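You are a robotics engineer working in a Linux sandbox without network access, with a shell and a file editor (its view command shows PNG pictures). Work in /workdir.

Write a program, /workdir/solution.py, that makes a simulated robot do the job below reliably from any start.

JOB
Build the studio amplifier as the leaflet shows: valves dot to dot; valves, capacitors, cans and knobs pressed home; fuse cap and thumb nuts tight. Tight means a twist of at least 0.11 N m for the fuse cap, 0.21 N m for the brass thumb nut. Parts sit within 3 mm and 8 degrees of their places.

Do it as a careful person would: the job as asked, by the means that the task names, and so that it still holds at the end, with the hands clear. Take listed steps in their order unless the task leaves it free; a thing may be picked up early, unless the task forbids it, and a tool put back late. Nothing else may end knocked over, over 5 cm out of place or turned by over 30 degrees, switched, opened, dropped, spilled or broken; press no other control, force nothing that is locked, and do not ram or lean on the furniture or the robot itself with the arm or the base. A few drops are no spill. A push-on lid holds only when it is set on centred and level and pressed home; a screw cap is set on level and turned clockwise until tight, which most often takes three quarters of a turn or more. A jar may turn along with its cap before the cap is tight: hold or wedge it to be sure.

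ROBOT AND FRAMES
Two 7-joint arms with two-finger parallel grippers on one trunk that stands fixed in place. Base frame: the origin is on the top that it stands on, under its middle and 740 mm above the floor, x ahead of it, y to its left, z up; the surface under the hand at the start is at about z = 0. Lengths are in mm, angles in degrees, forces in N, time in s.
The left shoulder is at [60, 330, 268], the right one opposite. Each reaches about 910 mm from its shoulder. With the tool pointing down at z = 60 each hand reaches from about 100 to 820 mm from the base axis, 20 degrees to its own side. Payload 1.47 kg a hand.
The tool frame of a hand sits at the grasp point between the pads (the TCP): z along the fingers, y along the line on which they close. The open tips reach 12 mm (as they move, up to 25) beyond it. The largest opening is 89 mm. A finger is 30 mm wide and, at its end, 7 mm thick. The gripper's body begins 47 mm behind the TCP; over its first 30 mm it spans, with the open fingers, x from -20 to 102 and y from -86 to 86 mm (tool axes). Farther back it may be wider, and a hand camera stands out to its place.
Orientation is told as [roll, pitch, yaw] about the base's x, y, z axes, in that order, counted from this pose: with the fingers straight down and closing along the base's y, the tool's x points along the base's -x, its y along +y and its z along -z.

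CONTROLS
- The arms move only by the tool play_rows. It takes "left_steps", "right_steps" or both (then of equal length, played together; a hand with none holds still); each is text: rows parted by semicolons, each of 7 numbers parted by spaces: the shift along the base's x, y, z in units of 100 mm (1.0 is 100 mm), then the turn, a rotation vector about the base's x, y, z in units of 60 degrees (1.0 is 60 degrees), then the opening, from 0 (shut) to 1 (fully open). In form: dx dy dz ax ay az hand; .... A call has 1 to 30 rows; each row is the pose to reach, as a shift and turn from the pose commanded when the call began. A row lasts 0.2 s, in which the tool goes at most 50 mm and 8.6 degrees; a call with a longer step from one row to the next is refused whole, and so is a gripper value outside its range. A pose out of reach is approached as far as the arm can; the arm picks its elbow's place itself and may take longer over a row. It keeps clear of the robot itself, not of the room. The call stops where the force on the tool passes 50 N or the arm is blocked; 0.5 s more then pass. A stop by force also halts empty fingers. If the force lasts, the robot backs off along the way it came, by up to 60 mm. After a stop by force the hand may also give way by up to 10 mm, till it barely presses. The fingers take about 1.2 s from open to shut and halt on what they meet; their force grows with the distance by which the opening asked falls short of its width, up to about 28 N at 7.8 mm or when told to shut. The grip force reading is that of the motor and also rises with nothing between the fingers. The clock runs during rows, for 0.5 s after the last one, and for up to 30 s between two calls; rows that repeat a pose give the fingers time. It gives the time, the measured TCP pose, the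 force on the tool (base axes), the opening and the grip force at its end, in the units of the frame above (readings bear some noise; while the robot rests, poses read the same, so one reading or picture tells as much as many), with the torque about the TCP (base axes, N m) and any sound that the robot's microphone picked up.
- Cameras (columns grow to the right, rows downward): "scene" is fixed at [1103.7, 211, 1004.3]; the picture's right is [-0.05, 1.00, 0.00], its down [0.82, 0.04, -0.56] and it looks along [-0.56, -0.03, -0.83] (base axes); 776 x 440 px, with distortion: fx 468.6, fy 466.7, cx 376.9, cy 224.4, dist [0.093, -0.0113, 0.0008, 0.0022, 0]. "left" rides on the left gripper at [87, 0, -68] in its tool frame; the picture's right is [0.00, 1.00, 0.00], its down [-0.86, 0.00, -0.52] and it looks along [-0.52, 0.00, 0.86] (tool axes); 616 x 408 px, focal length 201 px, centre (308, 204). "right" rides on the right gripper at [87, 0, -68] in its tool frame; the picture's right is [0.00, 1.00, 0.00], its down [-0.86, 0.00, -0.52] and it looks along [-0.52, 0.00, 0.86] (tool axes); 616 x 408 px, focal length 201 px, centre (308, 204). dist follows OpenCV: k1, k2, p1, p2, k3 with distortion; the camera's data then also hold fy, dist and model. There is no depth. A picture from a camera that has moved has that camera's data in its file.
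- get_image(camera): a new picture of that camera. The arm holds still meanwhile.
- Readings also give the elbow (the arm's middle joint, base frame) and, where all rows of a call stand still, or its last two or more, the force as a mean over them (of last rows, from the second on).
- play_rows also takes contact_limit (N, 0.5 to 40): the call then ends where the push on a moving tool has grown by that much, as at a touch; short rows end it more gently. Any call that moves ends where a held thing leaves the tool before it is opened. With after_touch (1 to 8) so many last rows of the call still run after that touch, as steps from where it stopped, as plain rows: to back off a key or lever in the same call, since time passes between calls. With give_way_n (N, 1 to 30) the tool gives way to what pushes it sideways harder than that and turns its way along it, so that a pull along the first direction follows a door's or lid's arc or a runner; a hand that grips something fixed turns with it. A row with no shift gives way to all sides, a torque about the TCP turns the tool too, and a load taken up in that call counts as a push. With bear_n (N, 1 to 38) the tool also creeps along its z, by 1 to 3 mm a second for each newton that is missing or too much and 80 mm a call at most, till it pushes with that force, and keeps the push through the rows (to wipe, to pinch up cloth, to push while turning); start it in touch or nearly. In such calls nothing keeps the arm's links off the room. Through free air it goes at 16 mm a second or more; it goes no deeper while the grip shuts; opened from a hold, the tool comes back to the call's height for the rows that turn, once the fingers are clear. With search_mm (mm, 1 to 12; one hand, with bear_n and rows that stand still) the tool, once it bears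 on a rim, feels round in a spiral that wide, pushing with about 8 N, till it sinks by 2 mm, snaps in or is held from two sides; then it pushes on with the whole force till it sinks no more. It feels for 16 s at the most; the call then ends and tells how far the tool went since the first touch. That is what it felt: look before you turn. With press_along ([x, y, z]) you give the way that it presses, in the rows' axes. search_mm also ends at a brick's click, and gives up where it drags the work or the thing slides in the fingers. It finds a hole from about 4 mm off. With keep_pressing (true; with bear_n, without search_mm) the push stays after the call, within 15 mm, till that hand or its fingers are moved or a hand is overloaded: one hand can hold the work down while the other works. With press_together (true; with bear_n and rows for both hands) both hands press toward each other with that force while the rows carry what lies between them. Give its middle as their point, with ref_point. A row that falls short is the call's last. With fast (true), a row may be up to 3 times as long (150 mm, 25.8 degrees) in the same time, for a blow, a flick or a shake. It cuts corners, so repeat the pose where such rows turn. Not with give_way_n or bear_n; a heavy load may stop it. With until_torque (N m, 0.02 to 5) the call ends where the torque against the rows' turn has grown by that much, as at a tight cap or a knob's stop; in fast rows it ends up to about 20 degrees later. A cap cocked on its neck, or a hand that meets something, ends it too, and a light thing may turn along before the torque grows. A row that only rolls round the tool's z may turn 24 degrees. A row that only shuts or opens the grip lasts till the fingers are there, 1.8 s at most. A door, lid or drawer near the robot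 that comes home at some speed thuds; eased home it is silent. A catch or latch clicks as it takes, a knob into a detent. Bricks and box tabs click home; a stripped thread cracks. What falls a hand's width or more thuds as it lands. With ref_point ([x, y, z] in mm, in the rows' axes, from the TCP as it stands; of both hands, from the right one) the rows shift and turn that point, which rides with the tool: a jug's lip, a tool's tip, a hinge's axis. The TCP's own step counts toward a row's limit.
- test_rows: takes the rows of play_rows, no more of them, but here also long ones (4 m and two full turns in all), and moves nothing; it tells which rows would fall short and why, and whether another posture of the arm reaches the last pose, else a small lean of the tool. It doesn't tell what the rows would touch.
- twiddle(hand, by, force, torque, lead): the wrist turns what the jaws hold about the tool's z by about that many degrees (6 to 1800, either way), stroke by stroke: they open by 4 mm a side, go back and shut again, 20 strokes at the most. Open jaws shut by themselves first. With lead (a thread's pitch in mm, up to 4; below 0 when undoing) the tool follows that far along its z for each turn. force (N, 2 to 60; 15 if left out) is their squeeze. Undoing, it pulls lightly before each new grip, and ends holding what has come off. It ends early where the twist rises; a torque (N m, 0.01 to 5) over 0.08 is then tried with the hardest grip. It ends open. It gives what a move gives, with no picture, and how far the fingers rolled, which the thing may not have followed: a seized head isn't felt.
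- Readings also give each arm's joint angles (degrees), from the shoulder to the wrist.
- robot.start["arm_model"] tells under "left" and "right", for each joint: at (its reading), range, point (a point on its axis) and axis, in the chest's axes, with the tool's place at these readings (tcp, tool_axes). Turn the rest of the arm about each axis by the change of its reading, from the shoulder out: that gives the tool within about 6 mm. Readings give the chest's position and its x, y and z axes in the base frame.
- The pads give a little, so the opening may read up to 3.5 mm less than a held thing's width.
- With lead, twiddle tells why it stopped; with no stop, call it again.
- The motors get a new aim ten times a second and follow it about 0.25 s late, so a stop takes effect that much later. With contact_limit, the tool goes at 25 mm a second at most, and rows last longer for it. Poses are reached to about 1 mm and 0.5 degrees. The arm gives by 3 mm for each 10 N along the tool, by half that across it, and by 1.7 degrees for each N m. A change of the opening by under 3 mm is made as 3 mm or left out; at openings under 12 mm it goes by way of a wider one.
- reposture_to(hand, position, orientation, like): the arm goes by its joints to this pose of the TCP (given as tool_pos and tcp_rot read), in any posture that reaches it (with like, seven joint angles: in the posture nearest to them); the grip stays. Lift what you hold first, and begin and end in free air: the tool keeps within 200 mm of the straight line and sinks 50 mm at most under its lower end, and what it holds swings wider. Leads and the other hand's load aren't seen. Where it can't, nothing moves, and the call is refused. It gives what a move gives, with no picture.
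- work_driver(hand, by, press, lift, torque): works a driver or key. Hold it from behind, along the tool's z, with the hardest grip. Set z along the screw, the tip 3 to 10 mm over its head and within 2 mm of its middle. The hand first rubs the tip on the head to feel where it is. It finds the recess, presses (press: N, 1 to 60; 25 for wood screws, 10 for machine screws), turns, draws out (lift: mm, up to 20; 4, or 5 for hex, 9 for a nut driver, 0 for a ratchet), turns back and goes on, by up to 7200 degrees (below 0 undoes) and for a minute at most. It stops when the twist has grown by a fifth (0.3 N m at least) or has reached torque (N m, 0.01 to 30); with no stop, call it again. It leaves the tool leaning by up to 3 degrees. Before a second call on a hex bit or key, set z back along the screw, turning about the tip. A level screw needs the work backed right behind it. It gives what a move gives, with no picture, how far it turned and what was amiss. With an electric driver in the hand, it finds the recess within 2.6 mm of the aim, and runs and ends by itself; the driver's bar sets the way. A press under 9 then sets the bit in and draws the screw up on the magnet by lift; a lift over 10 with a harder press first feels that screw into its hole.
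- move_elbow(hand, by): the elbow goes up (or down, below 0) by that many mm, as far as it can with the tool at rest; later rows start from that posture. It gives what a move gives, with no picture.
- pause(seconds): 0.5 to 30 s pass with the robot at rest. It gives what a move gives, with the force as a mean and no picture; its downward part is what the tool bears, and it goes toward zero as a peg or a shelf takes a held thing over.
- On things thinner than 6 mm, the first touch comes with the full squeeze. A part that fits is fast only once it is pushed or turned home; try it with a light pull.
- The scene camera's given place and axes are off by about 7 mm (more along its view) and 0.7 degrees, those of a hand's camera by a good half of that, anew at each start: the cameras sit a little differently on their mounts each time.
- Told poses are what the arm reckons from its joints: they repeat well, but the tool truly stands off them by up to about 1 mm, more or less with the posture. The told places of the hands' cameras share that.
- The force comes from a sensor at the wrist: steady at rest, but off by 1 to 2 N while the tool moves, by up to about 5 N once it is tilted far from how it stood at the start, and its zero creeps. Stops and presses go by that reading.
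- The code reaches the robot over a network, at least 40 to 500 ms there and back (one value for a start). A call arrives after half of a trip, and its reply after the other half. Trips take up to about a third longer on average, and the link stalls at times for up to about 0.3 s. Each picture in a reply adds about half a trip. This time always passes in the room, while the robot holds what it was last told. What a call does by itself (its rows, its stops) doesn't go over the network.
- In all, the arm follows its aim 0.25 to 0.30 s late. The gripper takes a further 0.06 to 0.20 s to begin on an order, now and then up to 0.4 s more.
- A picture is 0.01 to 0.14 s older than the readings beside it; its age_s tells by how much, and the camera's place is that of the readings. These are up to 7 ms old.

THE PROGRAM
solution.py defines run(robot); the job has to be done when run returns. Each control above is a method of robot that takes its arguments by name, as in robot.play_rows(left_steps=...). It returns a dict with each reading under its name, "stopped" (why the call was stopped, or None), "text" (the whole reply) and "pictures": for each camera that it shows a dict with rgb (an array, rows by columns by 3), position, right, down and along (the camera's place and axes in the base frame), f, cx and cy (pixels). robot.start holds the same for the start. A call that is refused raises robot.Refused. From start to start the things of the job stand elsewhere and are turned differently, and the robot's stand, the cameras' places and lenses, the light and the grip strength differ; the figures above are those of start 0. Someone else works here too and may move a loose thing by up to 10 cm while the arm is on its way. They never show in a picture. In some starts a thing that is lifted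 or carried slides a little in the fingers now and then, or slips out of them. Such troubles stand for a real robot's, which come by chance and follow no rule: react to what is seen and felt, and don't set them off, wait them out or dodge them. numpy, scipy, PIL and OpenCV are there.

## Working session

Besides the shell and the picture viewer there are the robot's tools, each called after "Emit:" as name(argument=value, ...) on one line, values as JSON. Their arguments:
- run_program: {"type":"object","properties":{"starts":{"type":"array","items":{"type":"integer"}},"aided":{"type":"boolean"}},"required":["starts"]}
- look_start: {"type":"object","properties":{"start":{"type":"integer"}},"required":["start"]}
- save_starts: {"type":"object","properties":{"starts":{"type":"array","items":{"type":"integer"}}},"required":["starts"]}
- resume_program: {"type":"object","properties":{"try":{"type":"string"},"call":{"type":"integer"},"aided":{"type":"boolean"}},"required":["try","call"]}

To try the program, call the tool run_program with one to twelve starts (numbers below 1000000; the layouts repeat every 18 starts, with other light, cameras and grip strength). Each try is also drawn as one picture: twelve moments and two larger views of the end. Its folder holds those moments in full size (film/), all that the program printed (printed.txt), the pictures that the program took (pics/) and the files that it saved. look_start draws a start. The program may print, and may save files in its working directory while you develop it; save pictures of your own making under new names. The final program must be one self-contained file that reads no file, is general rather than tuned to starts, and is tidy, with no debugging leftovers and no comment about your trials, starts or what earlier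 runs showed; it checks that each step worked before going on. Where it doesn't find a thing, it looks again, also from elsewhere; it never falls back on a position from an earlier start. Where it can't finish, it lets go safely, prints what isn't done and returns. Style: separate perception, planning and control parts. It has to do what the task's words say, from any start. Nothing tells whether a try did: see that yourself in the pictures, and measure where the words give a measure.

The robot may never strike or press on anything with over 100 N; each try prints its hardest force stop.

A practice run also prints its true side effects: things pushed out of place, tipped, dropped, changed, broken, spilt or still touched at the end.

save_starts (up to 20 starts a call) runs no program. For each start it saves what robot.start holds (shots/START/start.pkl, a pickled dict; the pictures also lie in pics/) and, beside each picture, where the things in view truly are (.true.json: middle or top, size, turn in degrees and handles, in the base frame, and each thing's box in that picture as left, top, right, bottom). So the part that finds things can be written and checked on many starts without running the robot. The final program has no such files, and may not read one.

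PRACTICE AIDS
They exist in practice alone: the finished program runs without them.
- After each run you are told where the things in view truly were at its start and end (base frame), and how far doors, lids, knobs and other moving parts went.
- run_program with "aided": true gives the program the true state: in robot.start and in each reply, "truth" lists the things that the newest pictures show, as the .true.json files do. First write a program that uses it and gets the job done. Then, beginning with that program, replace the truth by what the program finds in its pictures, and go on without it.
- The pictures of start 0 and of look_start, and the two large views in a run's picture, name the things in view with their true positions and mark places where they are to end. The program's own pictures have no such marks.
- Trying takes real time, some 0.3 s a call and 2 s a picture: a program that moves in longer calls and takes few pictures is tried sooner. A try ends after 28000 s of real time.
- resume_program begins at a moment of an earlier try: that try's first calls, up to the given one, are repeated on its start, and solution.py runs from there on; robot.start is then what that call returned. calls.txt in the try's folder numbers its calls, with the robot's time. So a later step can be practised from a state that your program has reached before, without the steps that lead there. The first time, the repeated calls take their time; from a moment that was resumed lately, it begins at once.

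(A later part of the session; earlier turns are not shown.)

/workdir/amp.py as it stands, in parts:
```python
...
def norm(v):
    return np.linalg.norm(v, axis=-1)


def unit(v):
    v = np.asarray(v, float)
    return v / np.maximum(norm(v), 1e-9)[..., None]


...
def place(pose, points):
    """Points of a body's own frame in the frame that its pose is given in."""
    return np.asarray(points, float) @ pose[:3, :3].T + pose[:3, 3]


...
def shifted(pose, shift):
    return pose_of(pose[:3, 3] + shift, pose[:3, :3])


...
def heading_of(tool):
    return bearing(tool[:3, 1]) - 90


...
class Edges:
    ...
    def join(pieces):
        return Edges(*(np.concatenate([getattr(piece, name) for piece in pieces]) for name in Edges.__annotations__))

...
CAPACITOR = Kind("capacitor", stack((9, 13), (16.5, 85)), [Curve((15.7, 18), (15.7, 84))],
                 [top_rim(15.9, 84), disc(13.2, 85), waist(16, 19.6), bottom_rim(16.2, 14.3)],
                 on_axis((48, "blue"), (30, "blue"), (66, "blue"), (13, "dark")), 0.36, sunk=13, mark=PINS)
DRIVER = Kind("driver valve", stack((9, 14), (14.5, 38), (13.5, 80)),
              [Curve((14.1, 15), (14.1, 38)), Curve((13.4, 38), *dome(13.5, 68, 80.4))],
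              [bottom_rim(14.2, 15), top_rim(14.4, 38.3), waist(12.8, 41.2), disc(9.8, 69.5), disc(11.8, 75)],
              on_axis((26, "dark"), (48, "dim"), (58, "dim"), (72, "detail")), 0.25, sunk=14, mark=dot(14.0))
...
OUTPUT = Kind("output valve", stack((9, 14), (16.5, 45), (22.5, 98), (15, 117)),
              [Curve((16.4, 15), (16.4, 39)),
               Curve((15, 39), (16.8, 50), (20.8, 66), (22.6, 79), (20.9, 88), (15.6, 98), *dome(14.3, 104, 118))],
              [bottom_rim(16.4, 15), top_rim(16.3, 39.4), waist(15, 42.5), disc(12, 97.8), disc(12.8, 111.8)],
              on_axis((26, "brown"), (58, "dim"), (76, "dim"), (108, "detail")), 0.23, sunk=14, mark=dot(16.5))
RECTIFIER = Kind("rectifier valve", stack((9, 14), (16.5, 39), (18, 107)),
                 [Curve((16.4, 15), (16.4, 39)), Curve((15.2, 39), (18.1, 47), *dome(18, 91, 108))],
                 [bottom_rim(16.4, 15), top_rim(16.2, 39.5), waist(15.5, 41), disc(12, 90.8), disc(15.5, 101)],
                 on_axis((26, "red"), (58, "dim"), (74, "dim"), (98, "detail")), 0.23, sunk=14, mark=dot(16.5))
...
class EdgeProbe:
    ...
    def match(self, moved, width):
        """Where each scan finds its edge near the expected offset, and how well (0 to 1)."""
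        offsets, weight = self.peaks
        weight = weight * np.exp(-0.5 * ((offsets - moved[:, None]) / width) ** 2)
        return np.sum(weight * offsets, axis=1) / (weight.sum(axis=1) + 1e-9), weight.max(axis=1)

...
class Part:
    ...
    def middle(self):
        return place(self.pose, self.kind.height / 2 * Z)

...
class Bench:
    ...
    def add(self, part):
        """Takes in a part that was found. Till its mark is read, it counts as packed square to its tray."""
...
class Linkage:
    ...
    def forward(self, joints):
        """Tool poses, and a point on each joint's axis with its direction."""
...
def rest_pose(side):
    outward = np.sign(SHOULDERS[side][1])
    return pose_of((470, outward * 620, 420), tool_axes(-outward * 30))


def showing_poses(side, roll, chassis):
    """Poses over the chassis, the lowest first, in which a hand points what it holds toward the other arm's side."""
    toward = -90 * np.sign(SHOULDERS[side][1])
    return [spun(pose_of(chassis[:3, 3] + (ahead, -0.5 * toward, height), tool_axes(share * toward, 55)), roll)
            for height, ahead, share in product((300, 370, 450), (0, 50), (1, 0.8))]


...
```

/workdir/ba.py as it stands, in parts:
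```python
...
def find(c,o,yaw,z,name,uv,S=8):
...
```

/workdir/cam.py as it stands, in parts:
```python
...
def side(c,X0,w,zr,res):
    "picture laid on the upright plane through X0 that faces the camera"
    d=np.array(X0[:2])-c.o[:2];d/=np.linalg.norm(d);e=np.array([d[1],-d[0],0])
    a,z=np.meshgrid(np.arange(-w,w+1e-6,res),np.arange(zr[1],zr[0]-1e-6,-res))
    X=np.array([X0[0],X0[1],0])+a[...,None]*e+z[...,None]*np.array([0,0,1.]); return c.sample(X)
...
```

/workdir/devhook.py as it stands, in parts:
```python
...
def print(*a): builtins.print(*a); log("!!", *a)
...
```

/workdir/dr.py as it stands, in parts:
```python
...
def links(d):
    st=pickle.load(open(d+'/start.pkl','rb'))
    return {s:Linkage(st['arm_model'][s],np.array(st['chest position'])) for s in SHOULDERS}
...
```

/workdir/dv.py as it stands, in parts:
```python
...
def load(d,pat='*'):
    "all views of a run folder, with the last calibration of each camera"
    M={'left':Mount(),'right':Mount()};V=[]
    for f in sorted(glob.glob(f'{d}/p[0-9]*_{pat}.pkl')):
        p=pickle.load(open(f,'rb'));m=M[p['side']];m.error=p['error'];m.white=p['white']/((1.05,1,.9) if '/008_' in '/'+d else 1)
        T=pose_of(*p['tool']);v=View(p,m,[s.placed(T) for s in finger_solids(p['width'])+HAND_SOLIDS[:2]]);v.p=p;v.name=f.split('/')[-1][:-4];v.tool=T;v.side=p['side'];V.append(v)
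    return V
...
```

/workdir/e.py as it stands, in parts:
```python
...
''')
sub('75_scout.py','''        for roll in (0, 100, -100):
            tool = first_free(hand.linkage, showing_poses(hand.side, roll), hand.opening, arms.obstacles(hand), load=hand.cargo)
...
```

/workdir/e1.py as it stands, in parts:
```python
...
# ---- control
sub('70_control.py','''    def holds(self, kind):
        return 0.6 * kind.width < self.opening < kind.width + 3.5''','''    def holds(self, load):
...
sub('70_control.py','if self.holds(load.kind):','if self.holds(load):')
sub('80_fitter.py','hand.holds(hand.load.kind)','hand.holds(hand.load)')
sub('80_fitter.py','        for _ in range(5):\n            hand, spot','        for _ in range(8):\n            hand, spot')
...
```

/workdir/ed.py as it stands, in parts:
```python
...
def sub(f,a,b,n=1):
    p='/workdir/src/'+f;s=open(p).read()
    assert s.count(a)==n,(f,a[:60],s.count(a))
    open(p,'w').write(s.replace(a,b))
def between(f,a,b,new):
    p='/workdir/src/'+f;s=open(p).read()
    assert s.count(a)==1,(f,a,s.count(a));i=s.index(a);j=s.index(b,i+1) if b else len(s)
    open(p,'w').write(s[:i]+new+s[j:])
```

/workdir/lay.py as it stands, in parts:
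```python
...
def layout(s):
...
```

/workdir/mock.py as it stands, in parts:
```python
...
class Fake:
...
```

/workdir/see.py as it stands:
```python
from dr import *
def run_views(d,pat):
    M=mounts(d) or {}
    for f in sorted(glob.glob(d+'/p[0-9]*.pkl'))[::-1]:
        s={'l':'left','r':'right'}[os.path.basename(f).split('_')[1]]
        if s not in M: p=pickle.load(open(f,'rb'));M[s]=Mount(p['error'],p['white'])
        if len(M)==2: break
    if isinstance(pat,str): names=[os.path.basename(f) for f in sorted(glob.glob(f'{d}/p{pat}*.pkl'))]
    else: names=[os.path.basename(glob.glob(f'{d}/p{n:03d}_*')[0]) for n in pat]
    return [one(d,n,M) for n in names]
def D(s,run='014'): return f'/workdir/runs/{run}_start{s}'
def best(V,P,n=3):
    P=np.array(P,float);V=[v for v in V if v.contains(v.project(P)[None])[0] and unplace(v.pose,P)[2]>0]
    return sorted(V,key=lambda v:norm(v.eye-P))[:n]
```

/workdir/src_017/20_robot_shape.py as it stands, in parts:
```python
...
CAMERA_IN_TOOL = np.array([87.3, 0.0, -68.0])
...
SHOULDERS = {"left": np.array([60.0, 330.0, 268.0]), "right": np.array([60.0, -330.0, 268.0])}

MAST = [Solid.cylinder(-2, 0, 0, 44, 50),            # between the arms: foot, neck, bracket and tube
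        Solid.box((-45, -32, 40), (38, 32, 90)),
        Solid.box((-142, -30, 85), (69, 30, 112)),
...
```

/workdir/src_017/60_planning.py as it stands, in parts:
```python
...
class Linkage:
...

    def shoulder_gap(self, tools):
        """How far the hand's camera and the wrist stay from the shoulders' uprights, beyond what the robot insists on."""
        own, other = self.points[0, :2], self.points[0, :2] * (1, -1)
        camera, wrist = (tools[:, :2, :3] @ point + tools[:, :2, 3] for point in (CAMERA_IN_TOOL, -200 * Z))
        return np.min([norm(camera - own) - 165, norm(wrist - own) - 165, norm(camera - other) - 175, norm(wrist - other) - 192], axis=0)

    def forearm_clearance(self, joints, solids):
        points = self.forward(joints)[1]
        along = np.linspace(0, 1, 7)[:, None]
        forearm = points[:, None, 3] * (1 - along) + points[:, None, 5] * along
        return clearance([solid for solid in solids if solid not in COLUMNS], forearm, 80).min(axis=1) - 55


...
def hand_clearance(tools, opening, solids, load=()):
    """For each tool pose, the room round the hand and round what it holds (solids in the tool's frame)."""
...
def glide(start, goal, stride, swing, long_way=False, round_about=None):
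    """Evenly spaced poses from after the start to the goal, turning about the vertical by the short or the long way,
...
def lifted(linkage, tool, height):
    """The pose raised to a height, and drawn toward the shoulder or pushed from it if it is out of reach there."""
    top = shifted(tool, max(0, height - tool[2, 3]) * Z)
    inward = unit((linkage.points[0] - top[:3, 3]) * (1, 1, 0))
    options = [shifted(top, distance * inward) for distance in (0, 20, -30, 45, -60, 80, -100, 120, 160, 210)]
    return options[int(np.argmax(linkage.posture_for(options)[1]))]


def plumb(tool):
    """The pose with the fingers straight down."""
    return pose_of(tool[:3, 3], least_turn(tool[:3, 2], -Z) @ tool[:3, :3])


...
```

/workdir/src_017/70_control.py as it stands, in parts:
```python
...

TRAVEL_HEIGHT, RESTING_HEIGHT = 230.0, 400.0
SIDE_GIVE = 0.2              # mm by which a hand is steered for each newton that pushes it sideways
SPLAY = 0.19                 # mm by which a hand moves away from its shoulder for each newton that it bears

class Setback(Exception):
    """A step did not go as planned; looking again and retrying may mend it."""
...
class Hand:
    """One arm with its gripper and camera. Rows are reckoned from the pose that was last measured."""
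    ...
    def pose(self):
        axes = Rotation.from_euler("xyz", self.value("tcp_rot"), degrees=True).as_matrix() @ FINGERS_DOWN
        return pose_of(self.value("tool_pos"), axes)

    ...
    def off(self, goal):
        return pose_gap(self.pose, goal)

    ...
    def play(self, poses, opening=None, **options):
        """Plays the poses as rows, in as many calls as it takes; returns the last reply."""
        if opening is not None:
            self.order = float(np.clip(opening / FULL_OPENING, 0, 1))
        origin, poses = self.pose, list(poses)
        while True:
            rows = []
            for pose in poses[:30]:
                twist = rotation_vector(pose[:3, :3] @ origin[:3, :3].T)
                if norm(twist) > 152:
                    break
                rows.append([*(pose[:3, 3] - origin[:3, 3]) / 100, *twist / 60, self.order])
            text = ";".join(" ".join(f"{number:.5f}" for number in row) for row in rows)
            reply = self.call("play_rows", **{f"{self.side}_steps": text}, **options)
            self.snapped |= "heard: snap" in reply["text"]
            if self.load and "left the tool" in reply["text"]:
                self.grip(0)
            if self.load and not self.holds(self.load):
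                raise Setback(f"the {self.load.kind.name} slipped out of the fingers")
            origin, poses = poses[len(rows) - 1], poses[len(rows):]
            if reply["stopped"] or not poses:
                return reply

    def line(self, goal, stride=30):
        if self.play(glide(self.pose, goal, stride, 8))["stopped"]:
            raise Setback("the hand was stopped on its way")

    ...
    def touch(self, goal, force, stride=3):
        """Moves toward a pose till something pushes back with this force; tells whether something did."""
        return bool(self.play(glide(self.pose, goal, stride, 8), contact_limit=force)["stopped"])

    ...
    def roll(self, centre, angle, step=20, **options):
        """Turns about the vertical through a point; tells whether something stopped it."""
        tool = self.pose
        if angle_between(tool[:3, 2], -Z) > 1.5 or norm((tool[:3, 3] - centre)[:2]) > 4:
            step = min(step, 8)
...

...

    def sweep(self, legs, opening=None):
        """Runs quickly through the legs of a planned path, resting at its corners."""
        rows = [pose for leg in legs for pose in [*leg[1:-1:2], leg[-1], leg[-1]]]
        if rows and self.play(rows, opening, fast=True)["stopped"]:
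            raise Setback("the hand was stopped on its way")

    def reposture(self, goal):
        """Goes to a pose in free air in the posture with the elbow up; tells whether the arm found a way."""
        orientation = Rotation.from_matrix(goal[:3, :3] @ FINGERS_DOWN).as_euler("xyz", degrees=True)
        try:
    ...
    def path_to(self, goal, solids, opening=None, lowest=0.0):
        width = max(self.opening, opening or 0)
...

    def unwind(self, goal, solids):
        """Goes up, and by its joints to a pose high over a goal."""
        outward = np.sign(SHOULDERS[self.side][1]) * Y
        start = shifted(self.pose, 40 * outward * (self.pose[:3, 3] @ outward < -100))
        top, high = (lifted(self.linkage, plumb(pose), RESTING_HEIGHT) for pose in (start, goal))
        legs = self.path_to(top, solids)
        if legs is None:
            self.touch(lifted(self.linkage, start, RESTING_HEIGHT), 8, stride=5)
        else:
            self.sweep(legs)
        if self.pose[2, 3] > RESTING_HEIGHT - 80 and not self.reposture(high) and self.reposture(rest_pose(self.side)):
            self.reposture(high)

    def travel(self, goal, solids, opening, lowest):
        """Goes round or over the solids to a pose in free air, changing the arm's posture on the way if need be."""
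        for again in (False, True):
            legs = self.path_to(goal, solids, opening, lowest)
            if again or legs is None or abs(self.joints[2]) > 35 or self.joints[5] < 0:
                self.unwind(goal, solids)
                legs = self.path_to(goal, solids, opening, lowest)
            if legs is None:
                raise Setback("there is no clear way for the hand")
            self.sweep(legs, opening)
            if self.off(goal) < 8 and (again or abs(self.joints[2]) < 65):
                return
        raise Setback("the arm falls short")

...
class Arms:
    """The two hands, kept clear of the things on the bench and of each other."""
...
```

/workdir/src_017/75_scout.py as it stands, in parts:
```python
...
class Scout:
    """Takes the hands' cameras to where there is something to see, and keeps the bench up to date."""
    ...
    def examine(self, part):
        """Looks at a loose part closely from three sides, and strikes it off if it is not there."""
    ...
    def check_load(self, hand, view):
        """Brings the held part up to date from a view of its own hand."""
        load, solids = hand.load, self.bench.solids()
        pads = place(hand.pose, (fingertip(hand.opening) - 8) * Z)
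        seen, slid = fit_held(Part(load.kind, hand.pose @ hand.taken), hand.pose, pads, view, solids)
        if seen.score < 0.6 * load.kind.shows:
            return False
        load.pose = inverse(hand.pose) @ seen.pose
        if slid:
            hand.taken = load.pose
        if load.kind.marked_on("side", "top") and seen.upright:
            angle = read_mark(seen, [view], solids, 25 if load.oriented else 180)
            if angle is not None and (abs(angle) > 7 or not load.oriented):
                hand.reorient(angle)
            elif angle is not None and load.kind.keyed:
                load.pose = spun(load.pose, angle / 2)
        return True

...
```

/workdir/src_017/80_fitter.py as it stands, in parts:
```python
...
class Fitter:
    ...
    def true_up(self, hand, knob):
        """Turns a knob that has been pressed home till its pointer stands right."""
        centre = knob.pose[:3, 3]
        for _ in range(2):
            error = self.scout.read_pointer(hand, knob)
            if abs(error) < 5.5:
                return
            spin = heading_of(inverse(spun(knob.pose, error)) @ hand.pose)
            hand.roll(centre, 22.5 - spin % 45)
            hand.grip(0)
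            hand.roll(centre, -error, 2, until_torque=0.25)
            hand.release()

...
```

```bash
cd /workdir && grep -n -A14 "STEP knob (40" runs/018_start145/log.txt | cut -c1-200 | head -5; awk '/STEP knob \(40/,/STEP knob \(88/' runs/018_start145/log.txt | cut -c1-220; grep -h "POINTER" runs/018_*/log.txt | cut -c1-100; cat mock.py
```

```text
128:STEP knob (40, -68) cpu56
129-  #95 t202 l play7 fast p[459.   72.2 399.6] h-197.0 l0.3 F[-0.2  0.1  0.2] T[-0.01, -0.04, -0.02] w33.1 q[-4  2 37 87 -1 92 16]
130-  #96 t204 l repo1  p[615.  264.8 399.7] h-103.7 l0.1 F[-0.3  0.   0.2] T[0.0, -0.06, -0.01] w33.1 q[ 7 21  0 61  0 98 83]
131-  #97 t207 l play10 fast p[734.  249.7 177. ] h-104.3 l25.0 F[-0.2 -0.1  0.6] T[0.03, -0.04, 0.0] w88.3 q[-3 57  2 42 22 88 72]
132-  pic p033_l_examineknob.pkl call98
STEP knob (40, -68) cpu56
  #95 t202 l play7 fast p[459.   72.2 399.6] h-197.0 l0.3 F[-0.2  0.1  0.2] T[-0.01, -0.04, -0.02] w33.1 q[-4  2 37 87 -1 92 16]
  #96 t204 l repo1  p[615.  264.8 399.7] h-103.7 l0.1 F[-0.3  0.   0.2] T[0.0, -0.06, -0.01] w33.1 q[ 7 21  0 61  0 98 83]
  #97 t207 l play10 fast p[734.  249.7 177. ] h-104.3 l25.0 F[-0.2 -0.1  0.6] T[0.03, -0.04, 0.0] w88.3 q[-3 57  2 42 22 88 72]
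  pic p033_l_examineknob.pkl call98
  #99 t210 l play12 fast p[729.9 248.7 175.5] h-25.2 l25.0 F[-0.2  0.2  0.4] T[-0.01, -0.02, 0.0] w88.3 q[ 16  28 -13  97  25  34 143]
  pic p034_l_examineknob.pkl call100
  #101 t214 l play11 fast p[732.  244.9 230.2] h-165.5 l0.1 F[0.2 0.4 0.2] T[-0.05, 0.01, 0.0] w88.3 q[ 6 48  3 46 -2 86 23]
  #102 t216 l play10 fast p[733.2 242.9 176.9] h89.8 l25.1 F[-0.2  0.1  0.3] T[-0.03, -0.03, -0.04] w88.3 q[ 13  57   8  41 -30  90 -70]
  pic p035_l_examineknob.pkl call103
EXAMINE knob True 0.53 e[-1.3  0.3  0. ] yaw0.3 tilt0.0/0 [732.7 247.3  20.   37.3   0. ] mark -179.6
GRASP knob left from tilt0 [732.7 247.3  29. ] spin-22 pitch0 cost0.1 open40 socket
  #104 t220 l play13 fast p[732.6 247.3 133.4] h15.2 l0.1 F[-0.3  0.1  0.5] T[-0.01, -0.07, -0.02] w39.6 q[  -8   51   26   61  -21   72 -148]
  pic p036_l_overknob.pkl call105
CONFIRM knob True 0.59 e[-1.7 -0.3  0. ] yaw0.3 tilt0.0/0 mark -6.2
  #106 t221 l play1  p[732.3 246.9 120. ] h14.7 l0.1 F[-0.1  0.   0.6] T[-0.01, -0.03, -0.01] w39.6
  #107 t225 l play15 conta=6 p[732.2 246.5  47.8] h14.7 l0.1 F[-0.2  0.   0.4] T[0.0, -0.06, 0.0] w39.6
  #108 t225 l play1  p[732.3 246.7  48.6] h14.7 l0.0 F[-0.2  0.   0.3] T[0.02, -0.06, -0.01] w39.6
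  #109 t227 l play1  p[732.3 246.7  48.5] h15.2 l0.0 F[-0.2  0.1  0.2] T[-0.01, -0.05, -0.01] w24.0
  #110 t229 l play6  p[731.7 245.9 133.9] h15.1 l0.3 F[-0.1  0.1  0.1] T[-0.02, -0.03, -0.01] w24.0 foot105.1
  #111 t232 l play14 fast p[490.4 109.7 226.8] h28.1 l0.2 F[-0.3  0.1  0.2] T[0.0, -0.06, -0.01] w24.0 foot197.9 q[ -11    3   39  114   -2   63 -123]
  pic p037_l_highknob.pkl call112
LOAD knob True 0.67 slid1 e[ 1.9  2.2 -3.6] yaw0.6 tilt0.4/0 mark -7.0 in tool [-4.1  0.6 32.4] [ -0.4  -0.  -57. ]
LINEUP True 0.55 n590 e[-1.5  0.5] yaw-0.24
  #113 t238 l play24 conta=6 p[486.8 107.2 107.4] h28.6 l0.6 F[-0.3  0.1  0.3] T[0.0, -0.07, 0.0] w24.0 foot75.1
  pic p038_l_hoverknob.pkl call114
LOAD knob True 0.70 slid0 e[ 1.2  1.8 -4.1] yaw1.1 tilt0.4/1 mark -6.4 in tool [-3.9  0.8 32.6] [ -0.6  -0.  -57. ]
LINEUP True 0.42 n517 e[-2.1 -0.3] yaw0.10
  #115 t239 l play1  p[486.8 105.8 104.3] h28.6 l0.7 F[-0.2  0.1  0.2] T[-0.01, -0.05, -0.01] w24.0 foot71.8
  #116 t240 l play1  p[486.9 107.  104.3] h28.6 l0.4 F[-0.2  0.   0.2] T[-0.01, -0.06, -0.03] w24.0 foot71.8
  #117 t242 l play8 conta=3 p[487.  105.7  94.7] h28.5 l0.7 F[-0.6  0.2  0.9] T[0.0, -0.06, -0.01] w24.0 foot62.2 ['stopped in row 6: CONTACT']
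  #118 t243 l play4 bear_=8 p[486.7 106.   94.6] h28.5 l0.9 F[-1.8  0.3  7.6] T[0.02, -0.02, 0.0] w24.0 foot62.2
  #119 t244 l play4 bear_=13 p[486.5 106.   94.6] h28.5 l1.2 F[-0.9 -0.2 13.6] T[0.04, -0.06, -0.01] w24.0 foot62.2
  #120 t246 l play4 bear_=18 p[486.9 106.   94.7] h29.0 l0.6 F[-2.4  1.1 19.5] T[0.12, -0.06, -0.01] w24.0 foot62.2
  #121 t247 l play4 bear_=2 p[486.3 107.1  94.8] h29.0 l0.4 F[0.5 0.6 2.8] T[0.03, -0.12, 0.0] w24.0 foot62.3
  #122 t248 l play3 conta=10 p[485.7 106.6 106.4] h29.0 l0.5 F[-0.2  0.1  0.3] T[-0.01, -0.04, -0.02] w24.0 foot73.9
  #123 t249 l play1 conta=6 p[488.6 107.7 108. ] h29.0 l0.8 F[-0.4  0.   0.1] T[0.0, -0.08, -0.02] w24.0 foot75.5
  pic p039_l_hoverknob.pkl call124
LOAD knob True 0.67 slid0 e[ 1.   2.5 -3.6] yaw-6.8 tilt0.3/1 mark -7.3 in tool [-4.   0.8 32.7] [ -0.5  -0.  -57. ]
LINEUP True 0.42 n507 e[-2.3 -0.4] yaw0.10
  #125 t250 l play1  p[488.5 106.9 104.8] h35.9 l0.6 F[-0.4  0.2  0.1] T[-0.03, -0.06, -0.01] w24.0 foot72.2
  #126 t251 l play1  p[488.8 106.8 104.8] h35.8 l0.6 F[-0.4  0.3  0.2] T[-0.04, -0.08, -0.01] w24.0 foot72.2
  #127 t253 l play8 conta=3 p[489.8 107.6  93.6] h35.8 l0.3 F[-0.5  0.5  0.8] T[-0.01, -0.04, 0.0] w24.0 foot61.0 ['stopped in row 6: CONTACT']
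  #128 t254 l play4 bear_=8 p[489.3 108.2  87.1] h35.8 l0.6 F[ 2.9 -0.3  0.4] T[-0.03, -0.14, 0.0] w24.0 foot54.5
  #129 t256 l play4 bear_=13 p[489.5 108.1  82.8] h35.9 l0.5 F[ 0.3  1.2 12.8] T[-0.01, -0.06, 0.0] w24.0 foot50.2
  #130 t257 l play4 bear_=18 p[489.8 108.4  81.9] h35.9 l0.3 F[ 1.7  0.6 15.8] T[0.05, 0.06, -0.04] w24.0 foot49.3 ['heard: snap']
  #131 t259 l play4 bear_=2 p[490.  108.3  81.9] h35.9 l0.0 F[ 3.6 -0.5  0.2] T[-0.03, -0.18, -0.01] w24.0 foot49.4
  #132 t260 l play1  p[488.3 108.6  81.7] h35.9 l0.0 F[-0.3  0.1  0.4] T[-0.01, -0.05, -0.02] w33.1
  pic p040_l_pointer.pkl call133
POINTER 4.1 e[-2.3 -0.  -0. ] yaw-6.9 tilt0.0/0
  #134 t262 l play5  p[488.3 108.5 166.8] h36.0 l0.1 F[-0.4  0.1  0.5] T[-0.02, -0.09, -0.01] w33.1
STEP knob (88, -68) cpu57
POINTER 4.2 e[ 0.4 -0.6 -0. ] yaw-0.1 tilt0.0/0
POINTER 5.1 e[-0.1 -0.9  0. ] yaw0.8 tilt0.0/0
POINTER -0.6 e[-1.4 -1.7 -0. ] yaw-0.1 tilt0.0/0
POINTER 1.3 e[-0.1 -0.  -0. ] yaw-1.0 tilt0.0/0
POINTER 2.2 e[ 0.4  0.8 -0. ] yaw0.0 tilt0.0/0
POINTER 0.4 e[-1.3 -0.7 -0. ] yaw-1.0 tilt0.0/0
POINTER -1.5 e[ 0.5 -0.8 -0. ] yaw0.1 tilt0.0/0
POINTER 0.2 e[ 0.3 -0.3 -0. ] yaw0.3 tilt0.0/0
POINTER 2.0 e[-0.2 -1.2 -0. ] yaw-0.8 tilt0.0/0
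POINTER 1.3 e[-0.8 -0.4 -0. ] yaw0.1 tilt0.0/0
POINTER -0.1 e[-0.8 -0.6  0. ] yaw1.2 tilt0.0/0
POINTER -2.8 e[-1.1 -0.6 -0. ] yaw0.2 tilt0.0/0
POINTER 0.9 e[-0.3  0.5 -0. ] yaw-0.2 tilt0.0/0
POINTER 0.6 e[-0.6 -0.1 -0. ] yaw0.8 tilt0.0/0
POINTER 1.3 e[-0.7  0.1 -0. ] yaw-0.0 tilt0.0/0
POINTER 2.8 e[-1.  -0.4 -0. ] yaw0.9 tilt0.0/0
POINTER -3.0 e[-2.1 -1.  -0. ] yaw0.8 tilt0.0/0
POINTER 0.5 e[-2.8 -2.5 -0. ] yaw0.7 tilt0.0/0
POINTER 1.2 e[ 0.4 -0.1 -0. ] yaw-0.5 tilt0.0/0
POINTER 2.1 e[-0.  -0.8 -0. ] yaw-1.4 tilt0.0/0
POINTER 1.3 e[ 0. -1. -0.] yaw-0.2 tilt0.0/0
POINTER -0.4 e[-0.6  0.7 -0. ] yaw-0.6 tilt0.0/0
POINTER -1.8 e[ 0.4  0.2 -0. ] yaw1.4 tilt0.0/0
POINTER 2.6 e[ 0.4  1.2 -0. ] yaw-0.7 tilt0.0/0
POINTER 0.3 e[-0.9 -0.3 -0. ] yaw0.9 tilt0.0/0
POINTER 4.1 e[-2.3 -0.  -0. ] yaw-6.9 tilt0.0/0
POINTER 4.4 e[-1.7  1.1 -0. ] yaw-1.0 tilt0.0/0
POINTER -0.7 e[-1.1 -1.3 -0. ] yaw0.7 tilt0.0/0
POINTER -2.5 e[-1.2 -1.2 -0. ] yaw-0.2 tilt0.0/0
POINTER -0.3 e[-0.8 -1.   0. ] yaw-0.2 tilt0.0/0
POINTER 0.9 e[ 0.1 -0.6 -0. ] yaw-1.2 tilt0.0/0
POINTER 1.9 e[ 0.  -0.9 -0. ] yaw-0.5 tilt0.0/0
POINTER 0.9 e[-0.6 -1.4 -0. ] yaw-0.3 tilt0.0/0
POINTER 0.9 e[-0.6  1.3 -0. ] yaw-0.0 tilt0.0/0
POINTER -2.9 e[-0.8  1.1 -0. ] yaw1.0 tilt0.0/0
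POINTER -0.1 e[-0.8  0.7 -0. ] yaw0.0 tilt0.0/0
"kinematic stand-in for the robot: checks row limits, reach and the program's logic"
from lay import *
import amp
class Fake:
    class Refused(Exception): pass
    def __init__(s,st,L):
        s.start=st;s.L=L;s.t=0;s.n=0;s.pics=0;s.repo=0;s.short=0
        s.q={k:np.array(st[k+'_joint angles']) for k in L};s.T={k:L[k].forward(s.q[k][None])[0][0] for k in L};s.w={k:88.8 for k in L};s.width=0
        s.start={**st,**s.rep()}
    def rep(s,stop=None):
        r=dict(stopped=stop,text='',time_s=s.t)
        for k in s.L:
            r[k+'_tool_pos']=s.T[k][:3,3];r[k+'_tcp_rot']=Rotation.from_matrix(s.T[k][:3,:3]@FINGERS_DOWN).as_euler('xyz',degrees=True);r[k+'_joint angles']=s.q[k];r[k+'_width']=s.w[k]
            r[k+'_contact_force']=r[k+'_wrist_torque']=[0,0,0]
        return r
    def play_rows(s,left_steps=None,right_steps=None,fast=False,**kw):
        k='left' if left_steps else 'right';rows=np.array([r.split() for r in (left_steps or right_steps).split(';')],float);T0=s.T[k];prev=T0;s.n+=1;s.t+=.8
        assert len(rows)<=30
        for r in rows:
            T=pose_of(T0[:3,3]+100*r[:3],Rotation.from_rotvec(60*r[3:6],degrees=True).as_matrix()@T0[:3,:3]);rv=rotation_vector(T[:3,:3]@prev[:3,:3].T);d=norm(T[:3,3]-prev[:3,3])
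            lim=25.8 if fast else 24 if norm(np.cross(rv,T[:3,2]))<1 else 8.6
            assert d<=(150 if fast else 50) and norm(rv)<=lim,(d,rv,fast)
            q,miss=s.L[k].solve(s.q[k][None],T[None],12);s.q[k]=q[0];prev=T;s.t+=.2
            s.T[k]=T if miss[0]<3 else s.L[k].forward(q)[0][0]
        s.short+=miss[0]>=3;s.w[k]=rows[-1,6]*88.8 or s.width
        return s.rep()
    def reposture_to(s,hand,position,orientation,like):
        s.repo+=1;s.t+=3;s.q[hand]=np.array(like);s.T[hand]=pose_of(position,Rotation.from_euler('xyz',orientation,degrees=True).as_matrix()@FINGERS_DOWN);return s.rep()
ROLL=Hand.roll
def test(s):
    b,L,st=layout(s);R=Fake(st,L);arms=Arms(R,b);sc=Scout(arms,b);F=Fitter(arms,sc,b);out=[]
    for K in b.missing: b.loose.append(Part(K,b.tray_of(K).pose@pose_of((-60,100,6))))
    def view(h,p=None): R.pics+=1;R.t+=.4;return type("V",(),dict(blind=[]))()
    Hand.view=view;amp.fit_closely=amp.fit_part=lambda p,*a:replace(p,score=1);sc.finds_holder_empty=lambda h:False;amp.read_mark=lambda *a:0
    sc.confirm=lambda *a:True;sc.check_load=lambda *a:True;sc.line_up=lambda h,*a,**k:h.view() is not None
    pick=F.pick
    def mypick(h,p,g): R.width=p.kind.width;pick(h,p,g)
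    F.pick=mypick
    def touch(h,goal,f,stride=3): h.line(goal,stride);return bool(h.load) and f==3 and stride==3
    Hand.touch=touch
    def push(h,*a): h.snapped=True
    Hand.push=push;turned=[];sc.read_pointer=lambda *a:0
    def myroll(h,c,a,*x,**k):
        ROLL(h,c,a,*x,**k)
        if 'bear_n' in k:
            turned.append(-a)
            if sum(turned)>HANDLING[h.load.kind].thread: return True
    Hand.roll=myroll
    for side in('right','left'):
        h=arms.use(side);n=[len(sc.look_round(h,place(b.chassis.pose,PLATE*Z),300,50*b.chassis.pose[:3,0]))]
        n+=[len(sc.look_round(h,place(t.pose,TRAY_TOP*Z),330)) for t in b.trays.values() if nearest_side(t.pose[:3,3])==side];out.append(str(n))
    sc.take_stock()
    for K,at in STEPS:
        turned.clear();r0=R.repo
        amp.print=lambda t:out.append(f'[{K.name}: {t}]')
        if not persist(lambda:F.fit(K,at),F.recover): out.append('FAILED');break
        if turned: out.append(str(turned[:2]))
        if R.repo>r0: out.append(f'{K.name[:3]}R{R.repo-r0}')
    print(s,f't{R.t:.0f} calls{R.n} pics{R.pics} short{R.short}',*out,flush=True)
for s in map(int,sys.argv[1:]): test(s)
```

```bash
cd /workdir && cat > guard.py <<'E'
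from see import *
import re
EV=[];OK=[]
for f in sorted(glob.glob('runs/01[2-8]_*/log.txt')):
    d=os.path.dirname(f);L=links(d);Q={}
    for l in open(f):
        m=re.match(r'\s+#(\d+) t\d+ ([lr]) \w+ .*p\[(.*?)\] h(\S+) l(\S+) .* w([\d.]+).* q\[(.*?)\]',l)
        if not m: continue
        s={'l':'left','r':'right'}[m[2]];o='left' if s=='right' else 'right';Q[s]=np.array(m[7].split(),float)
        if o not in Q: continue
        (EV if 'other arm' in l else OK).append((d[5:],int(m[1]),s,Q[s],Q[o],L[s],L[o],float(m[6]),l[l.find("['"):] if "['" in l else ''))
pickle.dump((EV,OK),open('/tmp/guard.pkl','wb'));print(len(EV),len(OK))
def seg(a,b,n=12): return a+(b-a)*np.linspace(0,1,n)[:,None]
def parts(L,q):
    T,P,A=L.forward(q[None]);T=T[0];P=P[0]
    return dict(col=seg(P[1]*(1,1,0),P[1]),upper=seg(P[1],P[3]),fore=seg(P[3],P[5]),wrist=seg(place(T,(0,0,-280)),place(T,(0,0,-150))),hand=seg(place(T,(0,0,-150)),place(T,(0,0,-40))),cam=place(T,[(87,0,-68),(80,0,-120)])),T,P
seen=set()
for d,n,s,q,qo,L,Lo,w,txt in EV:
    k=(d,tuple(q//4))
    if k in seen: continue
    seen.add(k);A,T,P=parts(L,q);B,To,Po=parts(Lo,qo)
    r=sorted((norm(A[a][:,None]-B[b]).min(),a,b) for a in A for b in('col','upper','fore'))
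    print(d,n,s[0],T[:3,3].round(),' '.join(f'{a}-{b}:{x:.0f}' for x,a,b in r[:4]),re.findall(r'short by (\S+) mm and (\S+)',txt)[:1], 'otherelbow',Po[3].round())
E
python3 guard.py; grep -h "LOAD knob\|CONFIRM knob" runs/018_*/log.txt runs/01[034]_*/log.txt | grep " e\[" | sed 's/.*\(LOAD\|CONFIRM\) knob \(True\|False\).* yaw\([-0-9.]*\) tilt\([0-9.]*\)\/\([0-9]*\) mark \([-0-9.A-Za-z]*\).*/\1 \3 \6 \5/' > /tmp/kn.txt; python3 - <<'E'
import numpy as np
R=[l.split() for l in open('/tmp/kn.txt')]
for k in('CONFIRM','LOAD'):
    A=np.array([(float(r[1]),float(r[2])) for r in R if r[0]==k and r[2] not in('-','None') and len(r)==4]);print(k,len(A))
    print(' |yaw err| pct',np.percentile(abs(A[:,0]),[50,90,99,100]).round(1),' |mark| pct',np.percentile(abs(A[:,1]),[50,90,99,100]).round(1))
    print(A[(abs(A[:,1])>5.5)|(abs(A[:,0])>4)].tolist())
E
```

```text
178 15896
012_start69 394 r [139. 136. 341.] hand-upper:214 cam-upper:214 cam-col:221 wrist-upper:228 [('9.0', '0.0')] otherelbow [139. 378. 551.]
012_start69 397 r [144. 135. 346.] cam-upper:214 hand-upper:216 cam-col:222 wrist-upper:230 [('29.0', '0.0')] otherelbow [139. 378. 551.]
012_start69 406 r [150. 135. 283.] cam-upper:207 cam-col:212 hand-upper:218 hand-col:222 [('8.0', '0.0')] otherelbow [139. 378. 551.]
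012_start71 332 l [ 213. -203.  224.] wrist-upper:179 wrist-fore:179 hand-upper:188 hand-col:199 [('2.0', '12.0')] otherelbow [ 140. -385.  549.]
012_start71 336 l [ 218. -191.  260.] wrist-fore:179 wrist-upper:185 hand-upper:196 hand-col:212 [('10.0', '0.0')] otherelbow [ 140. -385.  549.]
012_start73 398 r [148. 134. 330.] cam-upper:210 cam-col:215 hand-upper:215 wrist-upper:226 [('32.0', '0.0')] otherelbow [140. 376. 551.]
012_start73 401 r [146. 136. 335.] cam-upper:209 hand-upper:213 cam-col:215 wrist-upper:226 [('13.0', '0.0')] otherelbow [140. 376. 551.]
013_start78 224 r [104. 142. 387.] hand-upper:205 cam-upper:219 cam-col:232 wrist-upper:238 [('25.0', '0.0')] otherelbow [150. 365. 550.]
013_start78 227 r [103. 140. 373.] hand-upper:205 cam-upper:219 cam-col:228 hand-col:235 [('24.0', '0.0')] otherelbow [150. 365. 550.]
013_start89 356 l [ 223. -203.  231.] wrist-fore:167 wrist-upper:170 hand-upper:187 fore-upper:194 [('1.0', '7.0')] otherelbow [ 138. -380.  551.]
014_start92 436 r [ -3. 134. 298.] hand-upper:217 hand-col:218 cam-upper:242 cam-col:243 [('5.0', '0.0')] otherelbow [150. 367. 550.]
014_start92 439 r [ -0. 136. 299.] hand-upper:214 hand-col:215 cam-upper:242 cam-col:243 [('24.0', '0.0')] otherelbow [150. 367. 550.]
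014_start92 443 r [ -4. 145. 360.] hand-upper:217 cam-upper:226 hand-col:232 wrist-upper:238 [('41.0', '0.0')] otherelbow [150. 367. 550.]
014_start92 463 r [  1. 143. 197.] hand-col:197 hand-upper:200 wrist-upper:218 wrist-col:219 [('42.0', '0.0')] otherelbow [142. 382. 550.]
014_start92 478 r [ -4. 140. 222.] hand-col:200 hand-upper:200 cam-col:222 wrist-upper:222 [('25.0', '0.0')] otherelbow [142. 382. 550.]
014_start97 371 l [ 125. -122.  269.] cam-upper:181 cam-col:203 hand-upper:219 hand-col:221 [('45.0', '0.0')] otherelbow [ 154. -361.  549.]
015_start105 396 r [143. 140. 351.] hand-upper:212 cam-upper:213 cam-col:222 wrist-upper:229 [('9.0', '0.0')] otherelbow [144. 378. 550.]
015_start105 399 r [149. 136. 346.] cam-upper:211 hand-upper:215 cam-col:220 wrist-upper:227 [('29.0', '0.0')] otherelbow [144. 378. 550.]
015_start105 408 r [142. 136. 283.] cam-upper:209 hand-upper:214 cam-col:214 hand-col:218 [('8.0', '0.0')] otherelbow [144. 378. 550.]
015_start109 488 r [154. 129. 332.] cam-upper:213 cam-col:219 hand-upper:220 wrist-upper:228 [('37.0', '0.0')] otherelbow [144. 375. 550.]
015_start109 491 r [152. 130. 332.] cam-upper:211 cam-col:217 hand-upper:219 wrist-upper:227 [('15.0', '0.0')] otherelbow [144. 375. 550.]
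015_start112 237 l [ 181. -152.  224.] hand-upper:214 hand-col:215 wrist-upper:215 wrist-fore:233 [] otherelbow [ 137. -381.  551.]
016_start114 408 r [107. 135. 352.] hand-upper:212 cam-upper:223 hand-col:231 cam-col:232 [('39.0', '4.0')] otherelbow [144. 378. 550.]
016_start114 411 r [102. 144. 374.] hand-upper:206 cam-upper:219 cam-col:226 hand-col:233 [('19.0', '0.0')] otherelbow [144. 378. 550.]
016_start120 73 r [ 72.  54. 275.] cam-upper:162 cam-col:170 wrist-upper:198 wrist-fore:213 [('5.0', '17.0')] otherelbow [150. 368. 549.]
016_start123 471 r [147. 141. 377.] hand-upper:214 cam-upper:214 wrist-upper:232 cam-col:233 [('24.0', '0.0')] otherelbow [144. 377. 550.]
016_start123 480 r [142. 135. 276.] cam-upper:208 cam-col:212 hand-upper:214 hand-col:217 [('45.0', '0.0')] otherelbow [144. 377. 550.]
018_start134 362 l [ 236. -260.  244.] wrist-upper:152 wrist-fore:153 hand-upper:167 cam-upper:179 [('14.0', '0.0')] otherelbow [ 141. -384.  549.]
018_start134 363 l [ 242. -259.  250.] wrist-fore:153 wrist-upper:153 hand-upper:169 cam-upper:182 [('40.0', '9.0')] otherelbow [ 141. -384.  549.]
018_start134 364 l [ 236. -256.  243.] wrist-upper:152 wrist-fore:153 hand-upper:167 cam-upper:180 [('38.0', '1.0')] otherelbow [ 141. -384.  549.]
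018_start141 341 l [ 239. -259.  249.] wrist-fore:155 wrist-upper:155 hand-upper:169 cam-upper:181 [('14.0', '0.0')] otherelbow [ 141. -385.  549.]
018_start145 419 r [155. 129. 325.] cam-upper:212 cam-col:215 hand-upper:223 wrist-upper:232 [('28.0', '0.0')] otherelbow [141. 385. 549.]
018_start145 422 r [155. 131. 327.] cam-upper:212 cam-col:215 hand-upper:221 wrist-upper:231 [('9.0', '0.0')] otherelbow [141. 385. 549.]
CONFIRM 129
 |yaw err| pct [ 0.7  4.6  7.9 30.1]  |mark| pct [  2.6 175.8 179.8 180. ]
[[0.2, -5.8], [0.3, -6.3], [0.1, -5.9], [0.3, -5.9], [-0.6, -8.6], [0.3, -6.2], [-1.1, 6.2], [0.4, -5.6], [-5.9, -6.0], [-6.6, -0.6], [-7.8, -7.9], [-6.3, 1.5], [4.6, 5.3], [-2.0, 178.0], [-5.4, -3.4], [3.1, -176.9], [-4.7, -7.9], [-5.0, -0.2], [3.2, -176.8], [0.3, -179.5], [0.2, -179.6], [-4.7, -4.9], [-0.2, 180.0], [-5.3, -5.0], [3.9, -176.0], [4.2, -175.7], [-6.0, -10.2], [-8.0, -2.0], [-0.8, 179.3], [-4.8, -4.1], [-0.8, 179.2], [-2.5, 177.6], [-1.2, 178.8], [-0.5, -179.9], [0.3, -179.1], [-0.5, -7.2], [0.4, -6.9], [30.1, -10.7], [-1.4, -6.0]]
LOAD 191
 |yaw err| pct [ 0.7  3.7 31.  35.9]  |mark| pct [  1.5   7.3  32.1 108.9]
[[0.6, -7.0], [1.1, -6.4], [-6.8, -7.3], [-0.7, 6.2], [3.4, 9.5], [1.0, 7.4], [-2.2, -7.4], [-2.0, -7.3], [-2.8, -8.0], [1.8, 7.2], [2.6, 7.7], [4.7, 8.0], [2.4, 5.9], [-0.6, 6.8], [-1.6, 5.9], [3.3, 5.8], [4.4, 7.6], [4.7, 7.9], [3.7, 6.9], [-4.5, -5.4], [-9.6, -10.5], [30.2, 3.0], [30.2, 6.6], [30.7, -4.6], [0.9, -29.8], [9.3, 7.6], [-20.7, -29.8], [-35.9, -14.7], [-25.2, 10.0], [-24.7, -5.9], [-33.6, -8.4], [18.9, 52.4], [19.1, -0.1], [19.1, -1.8], [1.4, 23.8], [0.8, 20.7], [0.1, 108.9]]
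```

```bash
cd /workdir && python3 - <<'E'
from ed import *
sub('20_robot_shape.py','''
MAST = [''','''RESTING_ELBOW = np.array([80.0, 54.0])               # how far ahead of its shoulder and outward of it, seen from above

MAST = [''')
between('60_planning.py','    def shoulder_gap(self, tools):','    def forearm_clearance','''    def shoulder_gap(self, tools):
        """How far the hand's camera and the wrist stay from the shoulders' uprights and from the other arm's resting
        elbow, beyond what the robot insists on."""
        own, other = self.points[0, :2], self.points[0, :2] * (1, -1)
        elbow = other + RESTING_ELBOW * (1, np.sign(other[1]))
        camera, wrist = (tools[:, :2, :3] @ point + tools[:, :2, 3] for point in (CAMERA_IN_TOOL, -200 * Z))
        return np.min([norm(camera - own) - 165, norm(wrist - own) - 165,
                       norm(camera - other) - 175, norm(wrist - other) - 192, norm(wrist - elbow) - 195], axis=0)

''')
sub('70_control.py','''TRAVEL_HEIGHT, RESTING_HEIGHT = 230.0, 400.0
''','''TRAVEL_HEIGHT, RESTING_HEIGHT = 230.0, 400.0
OPEN_SPACE = 450 * X         # where the robot is least in its own way
''')
sub('70_control.py','''        """Plays the poses as rows, in as many calls as it takes; returns the last reply."""''',
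'''        """Plays the poses as rows, in as many calls as it takes while the arm follows them; returns the last reply."""''')
sub('70_control.py','''            if reply["stopped"] or not poses:
''','''            if reply["stopped"] or not poses or self.off(origin) > 25:
''')
between('70_control.py','    def sweep(self, legs, opening=None):','    def reposture','''    def sweep(self, legs, opening=None):
        """Runs quickly through the legs of a planned path, resting at its corners, as far as the robot lets the arm."""
        rows = [pose for leg in legs for pose in [*leg[1:-1:2], leg[-1], leg[-1]]]
        if rows:
            reply = self.play(rows, opening, fast=True)
            if reply["stopped"] and "arm near" not in reply["text"]:
                raise Setback(f"the hand was stopped on its way ({reply['stopped']})")

''')
between('70_control.py','    def unwind(self, goal, solids):','    def travel(','''    def rise(self, solids):
        """Goes up, edging toward the open where the robot is in its own way; tells whether it got there."""
        outward = np.sign(SHOULDERS[self.side][1]) * Y
        for _ in range(4):
            start = shifted(self.pose, 40 * outward * (self.pose[:3, 3] @ outward < -100))
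            legs = self.path_to(lifted(self.linkage, plumb(start), RESTING_HEIGHT), solids)
            if legs is None:
                self.touch(lifted(self.linkage, start, RESTING_HEIGHT), 8, stride=5)
            else:
                self.sweep(legs)
            if self.pose[2, 3] > RESTING_HEIGHT - 80:
                return True
            aside = shifted(self.pose, 45 * unit((OPEN_SPACE - self.pose[:3, 3]) * (1, 1, 0)))
            if hand_clearance(glide(self.pose, aside, 15, 8), self.opening, solids, self.cargo).min() < 3:
                break
            self.touch(aside, 8, stride=5)
        return False

    def unwind(self, goal, solids):
        """Goes up, and by its joints to a pose high over a goal."""
        high = lifted(self.linkage, plumb(goal), RESTING_HEIGHT)
        if self.rise(solids) and not self.reposture(high) and self.reposture(rest_pose(self.side)):
            self.reposture(high)

''')
sub('70_control.py','''        if self.play(glide(self.pose, goal, stride, 8))["stopped"]:
            raise Setback("the hand was stopped on its way")''','''        stopped = self.play(glide(self.pose, goal, stride, 8))["stopped"]
        if stopped:
            raise Setback(f"the hand was stopped on its way ({stopped})")''')
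sub('75_scout.py','(abs(angle) > 7 or not load.oriented)','(abs(angle) > (7 if load.kind.keyed else 11) or not load.oriented)')
sub('80_fitter.py','hand.roll(centre, -error, 2, until_torque=0.25)','hand.roll(centre, np.copysign(2, error) - error, 2, until_torque=0.25)')
E
./mk.sh
cat > mock5.py <<'E'
"views got when each loose part is examined, and how near the wrist comes to the other elbow"
import sys;A=sys.argv[1:];sys.argv=sys.argv[:1]
from mock import *
for s in range(18)[int(A[0])::int(A[1])]:
    b,L,st=layout(s);R=Fake(st,L);arms=Arms(R,b);sc=Scout(arms,b);out=[]
    def view(h,p=None):
        seen.append((h.side[0],round(heading_of(h.pose)%360)));return type("V",(),dict(blind=[]))()
    Hand.view=view;amp.fit_closely=lambda p,*a:replace(p,score=1);amp.read_mark=lambda *a:0
    for q in list(b.loose):
        if q.kind in(DRIVER,CAPACITOR,OUTPUT,RECTIFIER):
            seen=[];sc.examine(q)
            if len(seen)!=3 or any(x[0]=='l' for x in seen): out.append(f'{q.kind.name[:3]}{q.middle[:2].round()} '+','.join(f'{a}{h}' for a,h in seen))
    print('x',f'{s:02d}',*out,flush=True)
E
./two.sh mock5.py | cut -c1-260
```

```text
x 00
x 01
x 02
x 03
x 04
x 05
x 06
x 07 dri[ 223. -237.] l171,l250
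x 08 dri[ 226. -240.] l171,l250
x 09
x 10
x 11 dri[ 226. -240.] l171,l250
x 12 dri[ 221. -240.] l171,l250
x 13 dri[ 222. -241.] l171,l250
x 14
x 15 dri[ 226. -240.] l171,l250
x 16
x 17 dri[ 223. -222.] l171,l250,l329
```

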